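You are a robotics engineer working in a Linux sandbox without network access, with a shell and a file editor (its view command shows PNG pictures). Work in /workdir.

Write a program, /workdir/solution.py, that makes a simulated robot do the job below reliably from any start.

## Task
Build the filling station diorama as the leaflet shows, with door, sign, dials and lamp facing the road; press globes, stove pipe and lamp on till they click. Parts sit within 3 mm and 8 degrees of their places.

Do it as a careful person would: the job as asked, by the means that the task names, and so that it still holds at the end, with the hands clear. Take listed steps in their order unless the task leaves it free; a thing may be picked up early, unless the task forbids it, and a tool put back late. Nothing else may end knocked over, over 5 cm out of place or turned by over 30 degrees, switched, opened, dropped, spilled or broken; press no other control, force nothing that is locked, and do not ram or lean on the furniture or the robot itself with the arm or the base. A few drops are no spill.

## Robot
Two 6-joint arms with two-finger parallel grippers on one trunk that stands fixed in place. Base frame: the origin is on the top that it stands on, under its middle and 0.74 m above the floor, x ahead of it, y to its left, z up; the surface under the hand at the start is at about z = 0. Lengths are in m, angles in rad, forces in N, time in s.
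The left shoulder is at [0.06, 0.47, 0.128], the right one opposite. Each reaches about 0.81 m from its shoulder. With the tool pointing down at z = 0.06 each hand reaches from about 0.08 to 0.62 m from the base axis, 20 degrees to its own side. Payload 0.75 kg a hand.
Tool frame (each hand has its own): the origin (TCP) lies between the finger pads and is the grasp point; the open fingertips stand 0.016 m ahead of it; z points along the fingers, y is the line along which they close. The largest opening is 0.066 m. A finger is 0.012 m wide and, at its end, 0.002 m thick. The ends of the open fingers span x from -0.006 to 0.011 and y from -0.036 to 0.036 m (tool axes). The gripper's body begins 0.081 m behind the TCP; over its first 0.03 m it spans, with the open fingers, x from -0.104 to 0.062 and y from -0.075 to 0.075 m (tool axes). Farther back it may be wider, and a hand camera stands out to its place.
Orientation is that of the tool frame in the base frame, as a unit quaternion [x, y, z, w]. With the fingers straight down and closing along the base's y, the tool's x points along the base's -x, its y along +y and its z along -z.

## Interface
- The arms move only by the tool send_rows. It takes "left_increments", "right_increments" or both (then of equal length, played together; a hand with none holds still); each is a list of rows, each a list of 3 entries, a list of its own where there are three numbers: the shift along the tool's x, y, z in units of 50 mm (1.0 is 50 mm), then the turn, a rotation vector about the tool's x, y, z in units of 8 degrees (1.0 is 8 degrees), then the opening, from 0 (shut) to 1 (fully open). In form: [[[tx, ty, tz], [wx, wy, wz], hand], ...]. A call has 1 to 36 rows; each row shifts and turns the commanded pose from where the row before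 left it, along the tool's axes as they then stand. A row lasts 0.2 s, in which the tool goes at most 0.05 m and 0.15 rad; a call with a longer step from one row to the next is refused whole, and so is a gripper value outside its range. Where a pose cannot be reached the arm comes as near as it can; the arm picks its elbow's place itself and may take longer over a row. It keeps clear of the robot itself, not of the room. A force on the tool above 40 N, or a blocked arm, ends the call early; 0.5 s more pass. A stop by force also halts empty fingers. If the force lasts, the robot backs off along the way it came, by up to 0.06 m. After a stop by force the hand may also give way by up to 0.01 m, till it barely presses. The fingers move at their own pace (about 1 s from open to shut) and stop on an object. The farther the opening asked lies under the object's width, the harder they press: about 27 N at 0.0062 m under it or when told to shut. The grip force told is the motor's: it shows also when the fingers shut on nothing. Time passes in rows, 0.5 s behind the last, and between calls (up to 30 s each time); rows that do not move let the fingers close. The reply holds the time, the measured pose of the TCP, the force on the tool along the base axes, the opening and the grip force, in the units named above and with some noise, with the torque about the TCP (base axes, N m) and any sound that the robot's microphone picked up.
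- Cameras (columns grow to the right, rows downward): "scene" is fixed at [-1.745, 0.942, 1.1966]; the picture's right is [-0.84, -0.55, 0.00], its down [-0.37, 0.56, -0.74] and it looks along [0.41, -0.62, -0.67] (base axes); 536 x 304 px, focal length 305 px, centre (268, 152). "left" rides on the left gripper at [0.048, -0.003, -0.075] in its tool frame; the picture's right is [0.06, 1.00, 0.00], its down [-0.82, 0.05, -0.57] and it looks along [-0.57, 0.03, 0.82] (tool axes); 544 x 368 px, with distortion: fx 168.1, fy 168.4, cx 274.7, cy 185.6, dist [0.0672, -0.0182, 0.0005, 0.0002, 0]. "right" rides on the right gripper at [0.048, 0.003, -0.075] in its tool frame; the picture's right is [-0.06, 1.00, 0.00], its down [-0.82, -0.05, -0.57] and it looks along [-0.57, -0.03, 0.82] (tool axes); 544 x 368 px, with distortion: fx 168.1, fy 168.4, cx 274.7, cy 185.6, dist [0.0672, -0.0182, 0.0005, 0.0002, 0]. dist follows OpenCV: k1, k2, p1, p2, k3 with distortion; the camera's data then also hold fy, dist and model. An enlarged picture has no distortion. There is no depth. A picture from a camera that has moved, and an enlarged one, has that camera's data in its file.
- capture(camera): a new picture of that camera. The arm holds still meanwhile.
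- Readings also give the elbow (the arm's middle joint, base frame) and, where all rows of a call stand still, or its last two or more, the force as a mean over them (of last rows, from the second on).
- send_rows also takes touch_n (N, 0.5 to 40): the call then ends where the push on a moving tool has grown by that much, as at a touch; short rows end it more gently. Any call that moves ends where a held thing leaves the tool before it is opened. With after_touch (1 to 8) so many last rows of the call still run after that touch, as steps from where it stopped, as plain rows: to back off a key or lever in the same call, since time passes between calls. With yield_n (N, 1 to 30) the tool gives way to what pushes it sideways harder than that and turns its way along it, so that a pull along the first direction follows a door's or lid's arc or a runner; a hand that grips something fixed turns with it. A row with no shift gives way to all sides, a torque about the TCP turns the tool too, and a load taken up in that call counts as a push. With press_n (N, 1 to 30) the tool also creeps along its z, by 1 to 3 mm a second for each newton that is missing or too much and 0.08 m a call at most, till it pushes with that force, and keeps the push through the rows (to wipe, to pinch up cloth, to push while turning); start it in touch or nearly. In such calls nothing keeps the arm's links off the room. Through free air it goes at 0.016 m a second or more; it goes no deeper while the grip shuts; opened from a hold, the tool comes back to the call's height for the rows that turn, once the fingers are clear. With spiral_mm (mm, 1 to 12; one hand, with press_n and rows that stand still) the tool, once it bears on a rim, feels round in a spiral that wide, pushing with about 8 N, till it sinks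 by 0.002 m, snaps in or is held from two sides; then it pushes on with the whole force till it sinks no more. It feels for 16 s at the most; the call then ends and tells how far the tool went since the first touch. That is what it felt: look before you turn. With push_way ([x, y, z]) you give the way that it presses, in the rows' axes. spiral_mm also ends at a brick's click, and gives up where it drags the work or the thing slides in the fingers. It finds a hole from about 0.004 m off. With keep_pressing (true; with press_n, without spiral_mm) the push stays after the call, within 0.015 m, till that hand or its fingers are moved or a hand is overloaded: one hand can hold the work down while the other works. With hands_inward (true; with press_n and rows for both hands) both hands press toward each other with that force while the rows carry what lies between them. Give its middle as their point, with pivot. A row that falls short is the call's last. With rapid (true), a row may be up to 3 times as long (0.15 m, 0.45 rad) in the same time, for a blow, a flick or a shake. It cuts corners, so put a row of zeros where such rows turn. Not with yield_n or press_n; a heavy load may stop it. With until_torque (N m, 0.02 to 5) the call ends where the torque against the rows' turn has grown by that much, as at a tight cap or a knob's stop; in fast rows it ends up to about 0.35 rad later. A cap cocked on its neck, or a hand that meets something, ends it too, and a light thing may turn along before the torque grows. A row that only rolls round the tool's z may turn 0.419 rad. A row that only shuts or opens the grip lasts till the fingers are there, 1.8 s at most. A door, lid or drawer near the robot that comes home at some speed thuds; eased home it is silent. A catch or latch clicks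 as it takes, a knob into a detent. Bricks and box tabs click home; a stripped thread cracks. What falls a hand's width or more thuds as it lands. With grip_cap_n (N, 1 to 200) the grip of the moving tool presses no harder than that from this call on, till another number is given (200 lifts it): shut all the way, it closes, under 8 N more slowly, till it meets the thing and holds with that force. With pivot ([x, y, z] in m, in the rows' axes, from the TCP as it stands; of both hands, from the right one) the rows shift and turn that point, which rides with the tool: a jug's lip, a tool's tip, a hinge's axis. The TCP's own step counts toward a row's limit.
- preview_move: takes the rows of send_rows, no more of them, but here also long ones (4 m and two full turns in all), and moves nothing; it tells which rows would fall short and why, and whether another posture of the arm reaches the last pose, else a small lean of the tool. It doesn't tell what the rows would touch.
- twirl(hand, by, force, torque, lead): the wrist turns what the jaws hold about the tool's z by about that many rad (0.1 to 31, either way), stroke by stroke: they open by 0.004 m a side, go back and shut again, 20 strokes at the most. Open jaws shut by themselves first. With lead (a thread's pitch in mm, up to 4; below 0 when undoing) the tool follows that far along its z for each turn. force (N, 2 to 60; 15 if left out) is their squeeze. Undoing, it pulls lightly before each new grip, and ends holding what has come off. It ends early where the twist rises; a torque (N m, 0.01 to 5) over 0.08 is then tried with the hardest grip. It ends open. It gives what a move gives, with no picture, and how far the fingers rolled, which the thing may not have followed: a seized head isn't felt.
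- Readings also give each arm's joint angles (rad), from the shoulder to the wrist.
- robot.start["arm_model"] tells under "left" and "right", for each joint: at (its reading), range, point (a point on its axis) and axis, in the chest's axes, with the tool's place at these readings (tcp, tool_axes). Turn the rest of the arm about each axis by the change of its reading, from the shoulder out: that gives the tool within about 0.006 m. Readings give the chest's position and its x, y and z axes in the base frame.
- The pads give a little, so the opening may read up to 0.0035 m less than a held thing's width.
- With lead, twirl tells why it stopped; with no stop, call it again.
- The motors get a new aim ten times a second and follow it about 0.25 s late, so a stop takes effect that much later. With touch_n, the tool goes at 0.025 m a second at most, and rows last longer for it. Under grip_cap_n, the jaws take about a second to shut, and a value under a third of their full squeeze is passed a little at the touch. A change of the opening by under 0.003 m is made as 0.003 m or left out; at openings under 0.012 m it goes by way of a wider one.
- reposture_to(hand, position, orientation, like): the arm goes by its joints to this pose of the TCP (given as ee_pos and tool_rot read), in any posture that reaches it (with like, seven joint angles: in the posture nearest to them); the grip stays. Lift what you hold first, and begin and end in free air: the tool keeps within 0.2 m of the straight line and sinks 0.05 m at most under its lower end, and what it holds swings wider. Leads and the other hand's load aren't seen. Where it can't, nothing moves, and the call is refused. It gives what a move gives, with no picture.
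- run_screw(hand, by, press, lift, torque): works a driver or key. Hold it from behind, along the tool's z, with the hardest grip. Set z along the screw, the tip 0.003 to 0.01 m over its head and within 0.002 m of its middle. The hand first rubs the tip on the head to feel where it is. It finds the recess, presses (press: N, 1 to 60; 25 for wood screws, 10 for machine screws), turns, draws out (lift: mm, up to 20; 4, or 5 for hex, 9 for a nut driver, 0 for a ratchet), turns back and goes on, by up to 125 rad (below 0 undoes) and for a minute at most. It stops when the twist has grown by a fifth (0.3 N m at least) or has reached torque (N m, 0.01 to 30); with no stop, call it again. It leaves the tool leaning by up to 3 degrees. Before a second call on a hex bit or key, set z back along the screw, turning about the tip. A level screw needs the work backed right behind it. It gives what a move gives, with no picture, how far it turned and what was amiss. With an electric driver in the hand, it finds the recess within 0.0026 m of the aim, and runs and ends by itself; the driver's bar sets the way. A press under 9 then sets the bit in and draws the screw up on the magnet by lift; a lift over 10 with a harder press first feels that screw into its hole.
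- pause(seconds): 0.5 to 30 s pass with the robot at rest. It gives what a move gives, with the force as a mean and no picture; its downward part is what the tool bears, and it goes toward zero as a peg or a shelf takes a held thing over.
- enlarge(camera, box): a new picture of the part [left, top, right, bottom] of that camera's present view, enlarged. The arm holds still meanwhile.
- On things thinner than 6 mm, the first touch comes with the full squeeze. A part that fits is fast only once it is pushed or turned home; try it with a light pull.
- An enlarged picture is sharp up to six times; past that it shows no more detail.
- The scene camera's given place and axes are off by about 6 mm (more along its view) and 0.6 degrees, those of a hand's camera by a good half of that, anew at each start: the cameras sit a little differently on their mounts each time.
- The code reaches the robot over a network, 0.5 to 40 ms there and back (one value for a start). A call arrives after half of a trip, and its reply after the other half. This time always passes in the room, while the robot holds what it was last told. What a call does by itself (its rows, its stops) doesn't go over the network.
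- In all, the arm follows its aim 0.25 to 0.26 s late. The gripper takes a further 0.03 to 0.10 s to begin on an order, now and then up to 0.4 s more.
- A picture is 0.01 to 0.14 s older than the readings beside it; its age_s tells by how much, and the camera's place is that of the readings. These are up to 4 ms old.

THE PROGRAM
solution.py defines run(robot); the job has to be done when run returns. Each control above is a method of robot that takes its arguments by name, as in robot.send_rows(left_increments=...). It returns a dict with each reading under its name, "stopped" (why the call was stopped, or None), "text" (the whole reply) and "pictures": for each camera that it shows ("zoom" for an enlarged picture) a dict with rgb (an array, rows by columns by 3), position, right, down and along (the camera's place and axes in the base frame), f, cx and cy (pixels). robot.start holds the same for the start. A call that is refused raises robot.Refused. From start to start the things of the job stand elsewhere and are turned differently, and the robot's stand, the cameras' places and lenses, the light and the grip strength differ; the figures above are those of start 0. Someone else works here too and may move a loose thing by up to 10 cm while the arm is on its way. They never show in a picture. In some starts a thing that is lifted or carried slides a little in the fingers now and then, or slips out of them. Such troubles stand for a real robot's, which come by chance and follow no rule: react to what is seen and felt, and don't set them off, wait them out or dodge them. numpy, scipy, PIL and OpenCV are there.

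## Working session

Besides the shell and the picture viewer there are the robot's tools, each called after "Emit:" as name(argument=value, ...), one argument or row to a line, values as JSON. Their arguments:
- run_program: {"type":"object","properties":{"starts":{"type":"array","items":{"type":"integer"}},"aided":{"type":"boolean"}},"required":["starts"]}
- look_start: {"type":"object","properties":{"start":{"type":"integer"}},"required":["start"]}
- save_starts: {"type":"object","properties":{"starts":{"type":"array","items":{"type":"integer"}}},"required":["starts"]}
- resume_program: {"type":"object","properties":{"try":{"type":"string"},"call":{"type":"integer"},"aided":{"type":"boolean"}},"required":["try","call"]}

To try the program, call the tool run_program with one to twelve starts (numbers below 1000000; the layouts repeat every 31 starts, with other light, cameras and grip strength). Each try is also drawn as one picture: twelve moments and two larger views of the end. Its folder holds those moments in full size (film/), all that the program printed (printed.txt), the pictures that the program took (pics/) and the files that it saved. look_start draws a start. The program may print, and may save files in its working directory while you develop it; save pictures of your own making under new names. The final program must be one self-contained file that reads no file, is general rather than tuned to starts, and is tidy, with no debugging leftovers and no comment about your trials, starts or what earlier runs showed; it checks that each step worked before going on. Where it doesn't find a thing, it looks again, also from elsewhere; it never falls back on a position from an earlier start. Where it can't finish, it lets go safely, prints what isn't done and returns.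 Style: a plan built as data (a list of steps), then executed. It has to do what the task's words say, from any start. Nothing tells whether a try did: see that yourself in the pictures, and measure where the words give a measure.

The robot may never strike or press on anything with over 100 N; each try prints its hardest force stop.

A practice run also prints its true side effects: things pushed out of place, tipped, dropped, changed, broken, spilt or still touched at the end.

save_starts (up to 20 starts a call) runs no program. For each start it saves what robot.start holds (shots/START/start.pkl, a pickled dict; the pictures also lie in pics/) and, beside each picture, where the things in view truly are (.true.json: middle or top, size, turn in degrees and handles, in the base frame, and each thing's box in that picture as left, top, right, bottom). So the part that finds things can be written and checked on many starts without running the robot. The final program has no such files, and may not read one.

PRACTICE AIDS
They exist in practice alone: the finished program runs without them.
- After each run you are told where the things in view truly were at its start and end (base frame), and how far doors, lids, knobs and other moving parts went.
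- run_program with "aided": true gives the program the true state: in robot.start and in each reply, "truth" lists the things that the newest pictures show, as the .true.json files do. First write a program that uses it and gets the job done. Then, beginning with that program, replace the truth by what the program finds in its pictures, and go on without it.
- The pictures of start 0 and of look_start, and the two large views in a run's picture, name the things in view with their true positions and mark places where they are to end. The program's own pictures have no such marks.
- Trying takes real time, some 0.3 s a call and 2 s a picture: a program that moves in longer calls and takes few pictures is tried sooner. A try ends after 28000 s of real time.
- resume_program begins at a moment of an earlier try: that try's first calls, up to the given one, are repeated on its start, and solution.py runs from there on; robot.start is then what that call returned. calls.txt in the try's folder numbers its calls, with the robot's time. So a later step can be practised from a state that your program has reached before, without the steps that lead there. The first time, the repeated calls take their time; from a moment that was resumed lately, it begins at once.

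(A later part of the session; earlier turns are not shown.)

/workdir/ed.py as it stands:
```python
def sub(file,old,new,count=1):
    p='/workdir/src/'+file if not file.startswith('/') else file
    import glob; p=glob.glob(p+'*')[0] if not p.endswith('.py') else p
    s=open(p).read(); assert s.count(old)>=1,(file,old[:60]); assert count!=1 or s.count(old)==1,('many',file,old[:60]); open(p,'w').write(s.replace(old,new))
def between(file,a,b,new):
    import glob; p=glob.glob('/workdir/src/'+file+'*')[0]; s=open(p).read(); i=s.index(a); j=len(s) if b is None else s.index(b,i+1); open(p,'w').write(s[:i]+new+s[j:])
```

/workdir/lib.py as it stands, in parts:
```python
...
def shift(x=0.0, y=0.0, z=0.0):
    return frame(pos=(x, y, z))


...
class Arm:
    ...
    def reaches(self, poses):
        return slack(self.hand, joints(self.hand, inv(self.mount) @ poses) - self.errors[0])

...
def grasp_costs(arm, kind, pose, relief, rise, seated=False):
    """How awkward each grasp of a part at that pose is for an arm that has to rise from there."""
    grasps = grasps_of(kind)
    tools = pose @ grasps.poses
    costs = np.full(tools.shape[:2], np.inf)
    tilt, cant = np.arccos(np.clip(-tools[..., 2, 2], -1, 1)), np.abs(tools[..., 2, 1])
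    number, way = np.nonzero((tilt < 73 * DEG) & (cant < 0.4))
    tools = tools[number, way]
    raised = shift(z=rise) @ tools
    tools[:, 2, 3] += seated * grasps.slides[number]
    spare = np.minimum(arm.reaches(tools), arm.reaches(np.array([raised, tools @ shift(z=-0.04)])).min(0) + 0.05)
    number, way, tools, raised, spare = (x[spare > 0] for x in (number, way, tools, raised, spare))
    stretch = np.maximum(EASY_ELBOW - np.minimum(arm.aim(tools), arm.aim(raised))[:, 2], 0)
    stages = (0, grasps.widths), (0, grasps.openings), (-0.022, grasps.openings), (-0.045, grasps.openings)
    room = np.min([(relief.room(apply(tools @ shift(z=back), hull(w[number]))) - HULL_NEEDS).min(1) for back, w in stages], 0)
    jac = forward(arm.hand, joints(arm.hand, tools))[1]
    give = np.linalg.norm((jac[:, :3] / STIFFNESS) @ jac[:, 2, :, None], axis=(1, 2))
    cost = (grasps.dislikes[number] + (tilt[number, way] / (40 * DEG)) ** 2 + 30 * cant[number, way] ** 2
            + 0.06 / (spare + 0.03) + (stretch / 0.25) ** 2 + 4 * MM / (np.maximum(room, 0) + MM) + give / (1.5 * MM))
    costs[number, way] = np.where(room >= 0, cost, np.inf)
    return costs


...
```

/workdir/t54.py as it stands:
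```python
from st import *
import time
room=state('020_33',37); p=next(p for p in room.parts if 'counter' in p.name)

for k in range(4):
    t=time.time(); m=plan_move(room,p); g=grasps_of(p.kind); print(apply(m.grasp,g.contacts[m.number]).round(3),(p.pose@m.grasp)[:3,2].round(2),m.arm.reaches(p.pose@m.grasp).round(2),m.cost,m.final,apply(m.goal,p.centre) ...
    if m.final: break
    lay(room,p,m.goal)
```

```bash
cd /workdir && cat src/75_insert.py src/80_job.py src/90_plan.py; cat x4.py; cat build.py
```

```text
# ---------------------------------------------------------------- putting a part in its place

BASE_CREEP = spread([0.3 * MM, 0.3 * MM, 0], [0, 0, 0.1])
LONG_SLIDE = 0.02


class Insertion:
    """A held part on its way down onto its seat."""

    def __init__(self, room, part):
        self.room, self.part, self.arm = room, part, part.move.arm
        self.depth, self.slide = part.step.depth * MM, grasps_of(part.kind).slides[part.move.number]
        self.way_round = min(part.kind.ways_round, key=lambda way: norm(part.seat @ way - part.move.goal))
        self.clicks = room.clicks

    def tool(self, height, aside=np.zeros(3)):
        """The tool's pose with the part at a height over its seat, and off it by (x, y, turn)."""
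        return (self.part.seat @ shift(aside[0], aside[1], height) @ turn(Z, aside[2]) @ self.way_round
                @ inv(self.part.local))

    @property
    def offset(self):
        """The part's step from its seat, in the seat's axes."""
        return gap(inv(self.part.seat) @ self.part.pose, self.way_round, np.zeros(3)) * [1, 1, 1, 1, 1, self.part.kind.turns > 0]

    def watch(self, arm):
        """Measures the held part against its seat with one hand's camera. Tells whether both showed."""
        part, room = self.part, self.room
        place = part.seat @ shift(z=self.depth / 2)
        view = room.look(arm, np.concatenate([corners(part.model, part.pose, 0.01), corners(part.model, place, 0.015)]))
        seat_shows = view.oriented if part.host is room.base else room.observe(view, part.host).support > 0
        return check_hold(room, part, view) and seat_shows

    def watch_with_both(self):
        if not sum(self.watch(arm) for arm in (self.room.other(self.arm), self.arm)):
            raise Setback(f"the {self.part.name} does not show over its place")

    def still_fits(self):
        """Whether the hand can bring the part home as that now sits in the fingers."""
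        part, tool = self.part, self.tool(self.slide)
        if apart(part.kind, part.local, inv(part.move.grasp)) < 4 * MM:
            return True
        fingers_room = self.room.relief().room(apply(tool, hull(self.arm.opening + 2 * JAW_MARGIN)))
        return self.arm.reaches(tool) > -0.08 and fingers_room.min() >= 0

    def line_up(self):
        arm, room, part = self.arm, self.room, self.part
        room.travel(arm, self.tool(self.depth + 0.025))
        part.loosen(in_hand_doubt(part, MM))
        room.look(arm)
        self.watch(arm)
        room.stand_by(room.other(arm), part, 4 * room.belief.relative(part, part.host, part.middle)[1])
        self.watch(room.other(arm))
        if not self.still_fits():
            part.move.failures += 1
            raise Setback(f"the {part.name} has slid too far in the fingers")
        arm.glide(self.tool(self.depth + 6 * MM), 0.008)
        part.loosen(in_hand_doubt(part) / 8)
        self.watch_with_both()

    def peck(self, aside):
        """Lowers the part a little way. Tells whether it went in; one that has far to go is looked at first."""
        arm = self.arm
        arm.close_in(self.tool(self.depth + 2.5 * MM, aside), 0.6 * MM, self.part.pose[:3, 3], 4)
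        arm.follow(arm.straight(self.tool(self.depth - 4.5 * MM, aside), 0.003))
        if self.depth > LONG_SLIDE and self.offset[2] < self.depth - 2 * MM:
            self.look_again()
        offset = self.offset
        return offset[2] < self.depth - 2 * MM and norm(offset[:2]) < 2.4 * MM and norm(offset[3:5]) < (2.5 + 4 * self.part.step.clicks) * DEG

    def slide_home(self):
        """Lowers the part the rest of the way, while it runs freely. Tells whether it got there."""
        arm = self.arm
        for stretch in (0.012, 0.025, 0.05, 0.05, 0.05):
            before = self.offset
            arm.follow(arm.straight(self.tool(max(before[2] - stretch, self.slide - 3 * MM), before[[0, 1, 5]]), 0.008))
            after = self.offset
            if after[2] < self.slide + 0.8 * MM or after[2] > before[2] - 0.5 * MM or norm(after[:2]) > 3.5 * MM:
                break
        enough = self.slide + (2.0 + self.part.step.clicks) * MM
        if self.offset[2] > enough:
            self.look_again()
        return self.offset[2] < enough

    def faces_right(self):
        """Whether a part that may roll between the pads still faces the right way."""
        if not self.part.kind.rolls:
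            return True
        self.look_again()
        return abs(self.offset[5]) < 3 * DEG

    def look_again(self):
        self.arm.bear(np.zeros(3), self.part.middle, self.arm.q)
        self.part.loosen(in_hand_doubt(self.part, MM))
        self.room.base.loosen(BASE_CREEP)
        self.watch_with_both()
        if norm(self.offset[3:5]) > 12 * DEG:
            raise Setback(f"the {self.part.name} has caught on its seat")

    def enter(self):
        rng = np.random.default_rng(self.room.belief.cov.size + self.part.move.failures)
        for attempt in range(12):
            aside = rng.normal(size=3) * min(attempt, 6) * [0.12 * MM, 0.12 * MM, 0.08 * DEG]
            if self.peck(aside) and self.slide_home() and self.faces_right():
                return
            if attempt % 4 == 3:
                self.arm.glide(self.tool(self.depth + 4 * MM))
                self.look_again()
        raise Setback(f"the {self.part.name} does not go in")

    def press(self):
        """Presses harder and harder till the part clicks."""
        posture, start = self.arm.q, self.part.pose[:3, 3]
        for force in range(6, 25, 3):
            if self.room.clicks > self.clicks or norm(self.part.pose[:3, 3] - start) > 5 * MM:
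                break
            self.arm.bear(-force * self.part.seat[:3, 2], start, posture)
        if self.room.clicks == self.clicks:
            self.arm.bear(np.zeros(3), start, posture)
            raise Setback(f"the {self.part.name} did not click")

    def check(self):
        """Looks whether the part that was let go sits in its place."""
        room, part, self.way_round = self.room, self.part, np.eye(4)
        part.put(part.host, part.seat, spread([0.5 * MM, 0.5 * MM, 0.4 * MM], [0.7, 0.7, 2.0]))
        room.base.loosen(BASE_CREEP)
        for arm in room.other(self.arm), self.arm:
            view = room.look(arm, corners(part.model, part.pose, 0.02))
            found = room.observe(view, part) if part.step.clicks else room.regain(view, part, spread([2 * MM, 2 * MM, 4 * MM], 4.0))
            if found.shape > CLEAR_SHAPE:
                reversed_in(room, part, view)
                break
        if not found.support and not part.step.clicks:
            lose(part, "does not show in its place")
        if norm(self.offset[:3]) > 2.5 * MM or norm(self.offset[3:]) > 7 * DEG:
            raise Setback(f"the {part.name} does not sit right")


def insert(room, part):
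    job = Insertion(room, part)
    job.line_up()
    job.enter()
    if part.step.clicks:
        job.press()
    release(room, part, part.host, part.seat)
    job.check()
    part.placed = True


# ---------------------------------------------------------------- carrying out a step

def lift_free(room, part):
    """Lifts a held part straight up till there is room all round it."""
    arm, lifts = part.move.arm, np.arange(0.015, 0.11, 0.005)
    spare = room.relief().room(apply(part.pose, skin(part.model)[0]) + lifts[:, None, None] * Z).min(1)
    arm.glide(shift(z=lifts[np.argmax(spare >= 7 * MM)]) @ arm.pose, 0.01)


def recover(room, part):
    """Brings hand and part to a state from which the step can go on."""
    move = part.move
    if move is None:
        return
    arm = move.arm
    move.failures += 1
    if arm.held and holds(arm):
        if move.failures > 1:
            move.goal, move.final = move.origin, False
            shun(room, part)
        lift_free(room, part)
        return
    if arm.held:
        part.put(room.board, part.pose, np.zeros((6, 6)))
        arm.held, part.found, part.rack = None, False, None
    else:
        shun(room, part)
    part.move = None
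    arm.grip(max(arm.asked, grasps_of(part.kind).openings[move.number]))
    arm.glide(arm.pose @ shift(z=-0.03), 0.012)


def install(room, part):
    """Brings one part to its seat, by way of other places and grasps if need be."""
    setbacks = 0
    while not part.placed and setbacks < 7:
        try:
            if not isinstance(part.parent, Arm):
                if not part.found and not look_for(room, part):
                    print(f"The {part.name} is nowhere to be seen.")
                    return
                pick(room, part)
            (insert if part.move.final else set_down)(room, part)
            setbacks += 0.5
        except Setback as setback:
            print(f"Setback: {setback}.")
            setbacks += 1
            with suppress(Setback):
                recover(room, part)


def stand_clear(room):
    """Puts back what a hand still holds, and takes both hands away."""
    for arm in room.arms.values():
        if arm.held:
            arm.held.move.goal = arm.held.move.origin
            with suppress(Setback):
                set_down(room, arm.held)
    for arm in room.arms.values():
        with suppress(Setback):
            room.park(arm)


# ---------------------------------------------------------------- the job, in the leaflet's order

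PLAN = [
    Step("counter", "counter", "base", (-65.05, 44.1, 16.1), 8),
    Step("left side wall", "side", "base", (-115.2, 41.3, 16.1), 75, turn=90),
    Step("right side wall", "side", "base", (-15.0, 41.3, 16.1), 75, turn=90),
    Step("back wall", "back", "base", (-65.1, 72.35, 16.1), 75),
    Step("shop front", "front", "base", (-65.1, 10.3, 16.1), 75),
    Step("roof", "roof", "base", (-65.1, 41.3, 92.1), 7),
    Step("stove pipe", "pipe", "roof", (40.0, 20.05, 9.1), 8, clicks=True),
    Step("sign", "sign", "roof", (0, -30.85, 9.1), 7.7),
    Step("oil drum", "drum", "base", (31.95, 46.2, 16.1), 8),
    Step("fence", "fence", "base", (80.1, 75.4, 16.1), 9),
    Step("pump island", "island", "base", (55.05, -45.9, 16.1), 8),
    Step("red pump", "red pump", "pump island", (-23, 0, 10.8), 9),
    Step("yellow pump", "yellow pump", "pump island", (23, 0, 10.8), 9),
    Step("lamp", "lamp", "base", (118.0, 21.75, 16.1), 9, clicks=True),
    Step("red pump's globe", "globe", "red pump", (0, 0, 53.8), 7, clicks=True),
    Step("yellow pump's globe", "globe", "yellow pump", (0, 0, 53.8), 7, clicks=True),
]


def run(robot):
    room = Room(robot)
    for step in PLAN:
        room.parts.append(Part(room, step))
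    try:
        take_stock(room, set_out(room))
        for part in room.parts:
            install(room, part)
            if not part.placed:
                break
    except Setback as setback:
        print(f"Setback: {setback}.")
    stand_clear(room)
    missing = [part.name for part in room.parts if not part.placed]
    print(f"Not done: {', '.join(missing)}." if missing else "The filling station is built.")
def run(robot):
    import traceback
    robot=Recorder(robot); room=Room(robot); VERBOSE[0]=0
    for s in PLAN: room.parts.append(Part(room,s))
    try:
        take_stock(room,set_out(room)); VERBOSE[0]=1
        for part in room.parts:
            if part.host is room.base or part.host.placed: install(room,part)
            if not part.placed: stand_clear(room)
    except Exception: print(traceback.format_exc())
    stand_clear(room); print('END',_t(room),'cpu %.0f'%_time.process_time(),robot.spent)
    _print('missing',[p.name for p in room.parts if not p.placed])
import glob,sys
def source(files=None):
    return "".join(open(f).read() for f in sorted(files or glob.glob('/workdir/src/*.py'))).replace('§','')
if __name__=='__main__':
    s=source()
    for f in sys.argv[1:]: s+="\n\n"+open(f).read()
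    open('/workdir/solution.py','w').write(s); print(len(s.splitlines()),'lines')
```

```bash
cd /workdir && python - <<'E'
from ed import *
sub('65','''    spare = np.minimum(arm.reaches(tools), arm.reaches(np.array([raised, tools @ shift(z=-0.04)])).min(0) + 0.05)
''','''    spare = np.min([arm.reaches(tools), arm.reaches(raised) + 0.05, arm.reaches(tools @ shift(z=-0.04)) + 0.05], 0)
''')
E
python build.py debug.py x4.py && cat st.py && cat t20.py && (timeout 560 python -u t54.py)
```

```text
2685 lines
"offline: room=state('015_0',call)"
from rp import *
import lib
_src=open('/workdir/debug.py').read(); _g=dict(vars(lib),_pickle=pickle)
exec(_src[_src.index('def _things'):],_g)
class Stub:
    class Refused(Exception): pass
def state(run,n):
    run=run.replace('_','_start'); r=Stub(); last={}
    for x in records(run):
        if x[0]>n: break
        if x[1]=='start': last=dict(x[2])
        if x[1]=='call': last.update(x[4])
    r.start=last; return _g['load_state'](r,f'/workdir/runs/{run}/ck/{n}.pkl')
def why(room,p,pose,seated=False,rise=.03):
    g=grasps_of(p.kind); rel=room.relief([p])
    for arm in room.arms.values():
        T=(pose@g.poses); ok=(np.arccos(np.clip(-T[...,2,2],-1,1))<73*DEG)&(abs(T[...,2,1])<.4); num,_=np.nonzero(ok); T=T[ok]
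        r0=arm.reaches(T); rm=(rel.room(apply(T,hull(g.openings[num])))-HULL_NEEDS).min(1); c=grasp_costs(arm,p.kind,pose,rel,rise,seated)
        print(' ',arm.hand,'attitude',len(T),'reach',(r0>0).sum(),'max %.2f'%r0.max(),'room',(rm>=0).sum(),'both',((r0>0)&(rm>=0)).sum(),'final',np.isfinite(c).sum())
if __name__=='__main__':
  for a in sys.argv[1:]:
    run,n,name=a.split(':'); room=state(run,int(n)); p=next(p for p in room.parts if name in p.name)
    print(a,(p.middle*1e3).round(),'axis',p.pose[:3,2].round(2),'board',(room.board.middle*1e3).round()); why(room,p,p.pose); why(room,p,p.seat,True,p.step.depth*MM+.015)
"offline planner test on true layouts (lying parts: random yaw)"
from rp import *
def world(st,rng):
    r=Replay('011_start1'); room=Room(r); B=true_board(st)
    room.board.put(None,B,np.zeros((6,6))); room.base.put(room.board,B@shift(y=.01),np.zeros((6,6)))
    room.bounds=[Body(keep_out_model(),B),Body(trunk_model(),np.eye(4))]
    T=truth(st); G=Relief([room.board,room.base])
    for s in PLAN:
        p=Part(room,s); room.parts.append(p); t=[x for x in T if x['name']==TN[s.kind]]
        if not t: continue
        t=t[0]; T.remove(t); K=p.kind
        if t.get('tilt',0)<30: rot=spin(Z*t['yaw']*DEG)
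        else: rot=spin(Z*rng.uniform(0,7))@K.rests[rng.integers(1,len(K.rests)-(s.kind in('globe','counter')))]
        pose=frame(rot,t['centre']-rot@K.model.middle)
        p.put(room.board,pose if K.racked else settle(K.model,pose,G),np.zeros((6,6))); p.found=True
        if K.racked: p.rack=Body(K.rack,pose)
    return room
def desc(T): return 'tilt %2.0f az %4.0f cam %s'%(np.degrees(np.arccos(-T[2,2])),np.degrees(np.arctan2(T[1,2],T[0,2])),'up' if T[2,0]>0 else 'lo')
if __name__=='__main__':
  for st in eval(sys.argv[1]):
    room=world(st,np.random.default_rng(st)); out=[]
    for p in room.parts:
        if p.found:
          s=''; t=time.time()
          for k in range(4):
            try: m=plan_move(room,p)
            except Setback as e: s+=' FAIL'; break
            s+=f' {m.arm.hand[0]}{m.cost:.1f}'+(f' [{desc(p.pose@m.grasp)} > {desc(m.goal@m.grasp)} up{m.goal[2,2]:.0f}]' if len(sys.argv)>2 else '')
            p.put(room.board,m.goal,np.zeros((6,6)))
            if m.final: break
          if len(sys.argv)>2: print(p.name.ljust(20),s,'%.1fs'%(time.time()-t))
          out.append(p.name[:5]+s)
        p.put(p.host,p.seat,np.zeros((6,6))); p.placed=p.found=True
    if len(sys.argv)==2: print(st,'|'.join(o for o in out if 'FAIL' in o or o.count('.')>1 or float((re.findall(r'\d+\.\d',o) or [0])[0])>11))
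[-0.013  0.006  0.015] [-0.31  0.02 -0.95] 0.05 47.167638673630634 False [0.27   0.05   0.0347] [-0.      0.9992  0.0393] 82.61348342895508
[0.    0.    0.021] [ 0.28  0.48 -0.83] 0.36 22.41069862916558 False [0.27   0.05   0.0403] [ 0. -0.  1.] 80.20992374420166
[0.    0.    0.021] [ 0.05  0.09 -0.99] 0.66 4.260287968879548 True [0.3687 0.0614 0.0402] [-0.0001  0.0003  1.    ] 0.9569439888000488
```

```bash
cd /workdir && cat src/60_survey.py; cat debug.py
```

```text
# ---------------------------------------------------------------- finding the base and the parts

TABLE_AREA = np.array([[0.08, -0.58], [0.62, 0.55]])
CLEAR_FIND = 0.44
LOOSE_DOUBT = spread(2 * MM, 5.0)


def station_kind():
    """The board with the base on it, for telling roughly where both are."""
    top = 9 + 16
    return Kind(Model([box(390, 150, (0, 9), "mat"), box(140, (-80, 100), (9, top), "paving"),
                       decal("+z", top, (138, (-79, -60)), "road"), decal("+z", top, ((-113, -17), (21, 82)), "floor"),
                       decal("+z", top, ((-1, 138), (38, 99)), "grass")]), [UPRIGHT], 1)


def find_station(room, views):
    """Finds board and base in the first views; from then on the arms are measured against the board."""
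    points, normals, paints, _ = skin(station_kind().model, 900)
    points, paints = points[normals[:, 2] > 0.9], paints[normals[:, 2] > 0.9]
    kinds, which, counts = np.unique(paints, return_inverse=True, return_counts=True)
    weights = (counts ** -0.5)[which]
    clues = [Clues(view, [room.table]) for view in views]
    maps = [cv2.blur(np.stack([likeness(c.tones, k) - 0.25 for k in kinds], -1), (3, 3)) for c in clues]
    rng = np.random.default_rng(0)
    places = rng.uniform([0.2, -0.3, -np.pi], [0.55, 0.3, np.pi], (6000, 3))
    for jitter in (1.0, 0.6, 0.3, 0.15, 0.07, 0.0):
        poses = frame(Rotation.from_euler("z", places[:, 2:]).as_matrix(), np.c_[places[:, :2], 0 * places[:, 0]])
        values = 0
        for c, evidence in zip(clues, maps):
            v, u, seen = c.look_up(apply(poses, points))
            values = values + (evidence[v, u, which] * seen) @ weights
        keep = np.argsort(-values)[:20]
        places = np.repeat(places[keep], 40, 0) + rng.normal(size=(800, 3)) * jitter * [0.025, 0.025, 0.15]
    pose = poses[keep[0]] @ shift(z=9 * MM)
    room.board.put(None, pose, spread([0.02, 0.02, 0], [0, 0, 4]))
    room.base.put(room.board, pose @ shift(y=0.01), spread([3 * MM, 3 * MM, 0.1 * MM], [0.05, 0.05, 1]))
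    for view in views:
        room.observe(view, room.board, [room.base], noise=spread(1.5 * MM, 0.5))


def set_out(room):
    """Finds board and base in the first pictures, and returns those."""
    views = [room.view(arm, arm.lens) for arm in room.arms.values()]
    for view in views:
        room.calibrate(view)
    find_station(room, views)
    for view in views:
        view.balance(room.bodies())
        room.orient(view)
    room.board.put(None, room.board.pose, np.zeros((6, 6)))
    for arm in room.arms.values():
        arm.loosen_mount()
    room.bounds = [Body(keep_out_model(), room.board.pose), Body(trunk_model(), np.eye(4))]
    return views


def overlook(room, arm, pose):
    """The whole view from a pose, and enlargements of the ground before the fingers."""
    room.travel(arm, pose)
    room.look(arm)
    views = []
    for half in ([0, 0, 290, 196], [254, 0, 544, 196]):
        views.append(room.enlarge(arm, half))
        room.orient(views[-1])
    return views


def scan(room, inward):
    """Views of the whole table: each hand's camera sees its half, strip by strip."""
    views, middle = [], room.board.middle
    for arm in room.arms.values():
        y = middle[1] + np.sign(SHOULDER[arm.hand][1]) * (0.27 - inward)
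        for x, tilt in ((middle[0] + 0.06, 6), (middle[0] + 0.11, 16), (middle[0] - 0.02, 0), (0.19, 0)):
            views += overlook(room, arm, frame(leaning(0, tilt * DEG, 0)[0], [x, y, 0.19]))
        room.park(arm)
        views.append(room.look(arm))
    return views


def lay(room, part, pose, doubt=(1.5 * MM, 3.0)):
    """Notes that a part lies loose at a pose."""
    shifts, turns = doubt
    part.put(room.board, pose, spread([shifts, shifts, 0.6 * MM], [1.0, 1.0, turns]) * (4 if part.kind.ball else 1))
    part.found, part.placed = True, False
    part.rack = Body(part.kind.rack, pose) if part.kind.racked else None


def setting(room, part):
    """What to look for of a loose part, the bodies round it, and the ground that it may lie on."""
    kind = part.kind.in_rack if part.kind.racked else part.kind
    return kind, room.bodies([part, part.rack]) + room.bounds, Relief([room.board, room.base])


def twins(room, part):
    return [p for p in room.parts if p.step.kind == part.kind.twin and not p.placed]


def area_round(point, reach):
    return point[:2] + np.array([[-reach], [reach]])


def seek(room, part, views, area):
    """Looks for a part in some views, within an area. Places where it was sought in vain count less."""
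    part.found, part.rack, part.odds = False, None, 0.0
    kind, known, ground = setting(room, part)
    clues = [Clues(view, known) for view in views]
    finds = search(kind, clues, known, ground, area, 3 + 5 * kind.ball + len(part.refuted))
    merits = [f.merit - 0.25 * sum(norm(apply(f.pose, part.centre) - place) < 0.015 for place in part.refuted) for f in finds]
    part.merit = max(merits, default=0.0)
    if part.merit > 0.3:
        lay(room, part, finds[np.argmax(merits)].pose)
        for c in best_clues(part.model, part.pose, clues, 5 * bool(part.kind.printed)):
            part.weigh(by_sides(part.kind, examine(kind, part.pose, c, known, ground).pose, c.view, known))


def take_stock(room, views=()):
    """Scans the table, from other places if need be, till every loose part has shown clearly."""
    for inward in (0.0, 0.1, -0.07):
        unsure = [p for p in room.parts if not p.placed and not (p.found and p.merit > CLEAR_FIND)]
        unsure += [twin for p in unsure for twin in twins(room, p) if twin not in unsure]
        if unsure:
            views = [*views, *scan(room, inward)]
        for part in unsure:
            part.found, part.rack = False, None
        for part in sorted(unsure, key=lambda p: list(KINDS).index(p.step.kind)):
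            seek(room, part, views, TABLE_AREA)


def look_for(room, part):
    """Looks for a part round the place where it last was, then all over the table."""
    if part.parent:
        place = part.middle
        arm = min(room.arms.values(), key=lambda a: norm(SHOULDER[a.hand] - place))
        way = place - SHOULDER[arm.hand]
        room.make_way(arm)
        views, arm.asked = [], WIDEST
        for swerve in (-0.5, 0.5):
            rots = leaning(np.arctan2(way[1], way[0]) + swerve, np.array([25, 10, -10]) * DEG, 0)
            poses = [frame(rot, np.r_[place[:2], height] + back * rot[:, 0])
                     for rot, back in zip(rots, (0.06, 0.02, -0.04)) for height in (0.17, 0.23)]
            for pose in room.vantage(arm, poses, part, LOOSE_DOUBT):
                views += overlook(room, arm, pose)
        if views:
            seek(room, part, views, area_round(place, 0.14))
    if part.merit <= CLEAR_FIND or not part.found:
        take_stock(room)
    return part.found
import pickle as _pickle, time as _time, os as _os, sys as _sys, io as _io
np.set_printoptions(precision=2,suppress=True,linewidth=200)
U6=np.r_[[1000]*3,[180/np.pi]*3]
_print=print; _out=open('dbg.txt','a')
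def print(*a,**k): _print(*a,**k,file=_out,flush=True)
class Recorder:
    def __init__(s,robot,n=0):
        s.r,s.start,s.Refused,s.n=robot,robot.start,robot.Refused,n; s.f=open('log.pkl','wb'); s.spent={}; s.last=robot.start
        s.note('start',dict(robot.start))
    def note(s,*a): _pickle.dump((s.n,)+a,s.f); s.f.flush()
    def __getattr__(s,name):
        if name.startswith('__'): raise AttributeError(name)
        def call(**kw):
            t=_time.time(); s.n+=1
            reply=getattr(s.r,name)(**kw); e=s.spent.setdefault(name,[0,0]); e[0]+=1; e[1]+=_time.time()-t
            s.note('call',name,kw,dict(reply)); s.last={**s.last,**reply}
            if reply.get('stopped'): print('   STOPPED',s.n,name,reply['stopped'])
            if name=='send_rows' and any(w in reply['text'] for w in('ound','click','thud','hear')): print('   SOUND',s.n,reply.get('heard'))
            return reply
        return call
def _wrap(cls,name):
    def deco(f):
        old=getattr(cls,name); setattr(cls,name,lambda *a,**k:f(old,*a,**k)); return f
    return deco
def _name(room,t): return 'base' if t is room.base else 'board' if t is room.board else getattr(t,'name','?')
VERBOSE=[1]
@_wrap(Room,'observe')
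def _(old,room,view,thing,*a,**k):
    f=old(room,view,thing,*a,**k); about=view.arm.pose[:3,3] if thing in(room.base,room.board) else thing.middle
    if not hasattr(view,'n'): view.n=room.robot.n
    if VERBOSE[0]: print('    obs',view.n,view.arm.hand[0],'f%d'%view.f,_name(room,thing),'sup %.2f sh %.2f n %d'%(f.support,f.shape,f.count),'step',(gap(f.move,np.eye(4),about)*U6).round(1))
    room.robot.note('view',view.n,view.arm.hand,view.pose,view.arm.pose,view.arm.opening,view.gain,{'board':room.board.pose,'base':room.base.pose,**{p.name:p.pose for p in room.parts if p.found}},_name(room,thing),f.support)
    return f
def _t(room): return '%d t%.0f'%(room.robot.n,room.robot.last['time'])
def _desc(T): return 'tilt %2.0f az %4.0f cam %s'%(np.degrees(np.arccos(-T[2,2])),np.degrees(np.arctan2(T[1,2],T[0,2])),'up' if T[2,0]>0 else 'lo')
def _wrapf(name):
    def deco(f):
        old=globals()[name]; globals()[name]=lambda *a,**k:f(old,*a,**k); return f
    return deco
@_wrapf('plan_move')
def _(old,room,part,*a,**k):
    m=old(room,part,*a,**k); g=grasps_of(part.kind)
    print('  plan',_t(room),part.name,m.arm.hand,'%.1f'%m.cost,_desc(part.pose@m.grasp),'>',_desc(m.goal@m.grasp),'final' if m.final else 'station',(apply(m.grasp,g.contacts[m.number])*1e3).round(),'w%.0f d%.0f'%(g.widths[m.number]*1e3,g.contacts[m.number][2]*1e3)); return m
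@_wrapf('search')
def _(old,kind,*a,**k):
    F=old(kind,*a,**k)
    print('  search',_cur[0],' | '.join(f'{(apply(f.pose,kind.model.middle)*1e3).round()} up{f.pose[2,2]:.1f} e{f.edges:.2f} c{f.colour:.2f}' for f in F)); return F
_cur=['']; _ex=[]
@_wrapf('setting')
def _(old,room,part): _cur[0]='%d %s'%(room.robot.n,part.name); return old(room,part)
@_wrapf('examine')
def _(old,kind,pose,clues,*a,**k):
    f=old(kind,pose,clues,*a,**k)
    if _sys._getframe(2).f_code.co_name in('confirm','<listcomp>'): _ex.append('%.2f/%.2f/%.2f'%(f.edges,f.colour,f.shape))
    return f
@_wrapf('confirm')
def _(old,room,part,views):
    _ex.clear(); p=part.pose
    try: r=old(room,part,views); return r
    finally: print('  confirm',_t(room),part.name,' '.join(_ex),'moved',(gap(part.pose,p,part.middle)*U6).round(1))
@_wrap(Room,'regain')
def _(old,room,view,thing,*a,**k):
    p=thing.pose; f=old(room,view,thing,*a,**k); print('  regain',_t(room),_name(room,thing),'sup %.2f sh %.2f n %d'%(f.support,f.shape,f.count),'moved',(gap(thing.pose,p,thing.middle)*U6).round(1)); return f
@_wrap(Part,'weigh')
def _(old,p,e):
    r=old(p,e)
    if e: print('  weigh',p.name,'%.2f -> %.2f'%(e,p.odds),'REVERSED' if r else '')
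    return r
@_wrap(Room,'stand_by')
def _(old,room,arm,t,d):
    old(room,arm,t,d); w=arm.pose[:3,3]-t.middle; print('  stand_by',_t(room),arm.hand,'az %.0f out %.0f up %.0f'%(np.degrees(np.arctan2(w[1],w[0])),norm(w[:2])*1e3,w[2]*1e3))
@_wrapf('seek')
def _(old,room,part,*a): old(room,part,*a); print('  seek',_t(room),part.name,'%.2f'%part.merit,(part.middle*1e3).round())
@_wrap(Arm,'loosen')
def _(old,arm,*a): print('  LOOSEN',_t(arm.room),arm.hand); old(arm,*a)
@_wrapf('install')
def _(old,room,part):
    print('STEP',_t(room),'cpu %.0f'%_time.process_time(),part.name); save_state(room); old(room,part)
    if not part.placed: print('FAILED',part.name)
@_wrap(Arm,'grip')
def _(old,arm,w,**k):
    p=arm.pose; r=old(arm,w,**k); print('  grip',_t(arm.room),'%.1f -> %.1f'%(w*1e3,arm.opening*1e3),'F',arm.room.robot.last[arm.hand+'_grasp_force'],'moved',(gap(inv(p)@arm.pose,np.eye(4),np.zeros(3))*U6).round(1)); return r
@_wrap(Arm,'bear')
def _(old,arm,f,*a,**k):
    p=arm.pose; r=old(arm,f,*a,**k); print('  bear',_t(arm.room),f.round(),'read',arm.force,'moved',(gap(arm.pose,p,p[:3,3])*U6).round(1),{k:v for k,v in r.items() if not k.startswith(('left','right','chest','text','pict','time','stopp'))}); return r
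@_wrap(Arm,'follow')
def _(old,arm,path,**k):
    r=old(arm,path,**k)
    if VERBOSE[0] and len(path)<12:
        e=arm.place_at(path[-1]); p=arm.place_at(arm.q); print('    mv',_t(arm.room),len(path),'off',(gap(p,e,e[:3,3])*U6).round(1),'F',arm.force)
    return r
for _n in ('peck','slide_home','faces_right','watch','press','check'):
    def _f(old,job,*a,_n=_n,**k):
      r='X'
      try: r=old(job,*a,**k); return r
      finally:
        jac,cov=job.room.belief.relative(job.part,job.part.host,job.part.pose[:3,3])
        print('  '+_n,_t(job.room),r,'offset',(job.offset*U6).round(1),'sd',(np.sqrt(np.diag(cov))*U6).round(2) if _n=='watch' else '')
    _wrap(Insertion,_n)(_f)
def _things(room): return [room.board,room.base]+[t for a in room.arms.values() for t in (a.camera,a.jaws)]+room.parts
def save_state(room):
    T=_things(room); S=dict(cov=room.belief.cov,local=[t.local for t in T],
      parts=[(p.name,p.found,p.placed,T.index(p.parent) if p.parent in T else None,p.rack and p.rack.pose) for p in room.parts],odds=[p.odds for p in room.parts],
      arms=[{k:getattr(a,k) for k in('errors','mount','lead','parked','asked','q','lens')} for a in room.arms.values()])
    _os.makedirs('ck',exist_ok=True); _pickle.dump(S,open(f'ck/{room.robot.n}.pkl','wb'))
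def load_state(robot,path):
    S=_pickle.load(open(path,'rb')); robot.start=dict(robot.start,pictures={h:a['lens'] for h,a in zip(HANDS,S['arms'])}); room=Room(robot)
    for s in PLAN: room.parts.append(Part(room,s))
    T=_things(room); by={r[0]:r for r in S['parts']}
    for p in room.parts: p.merit=1.; _,p.found,p.placed,k,r=by[p.name]; p.parent=None if k is None else T[k]; p.rack=None if r is None else Body(p.kind.rack,r)
    for p,o in zip(room.parts,S.get('odds',[])): p.odds=o
    for t,l in zip(T,S['local']): t.local=l
    room.base.parent=room.board; room.belief.cov=S['cov']
    for a,d in zip(room.arms.values(),S['arms']): a.__dict__.update(d); a.read(robot.start)
    room.bounds=[Body(keep_out_model(),room.board.pose),Body(trunk_model(),np.eye(4))]
    return room
```

```bash
cd /workdir && cp -r src src_ctx9 && (nohup python -u t20.py "range(31)" > t20.out 2>&1 &) ; sleep 2; ls shots | head -50
```

```text
0
1
10
11
12
13
14
15
16
17
18
19
2
20
21
22
23
24
25
26
27
28
29
3
30
4
5
6
7
8
9
```

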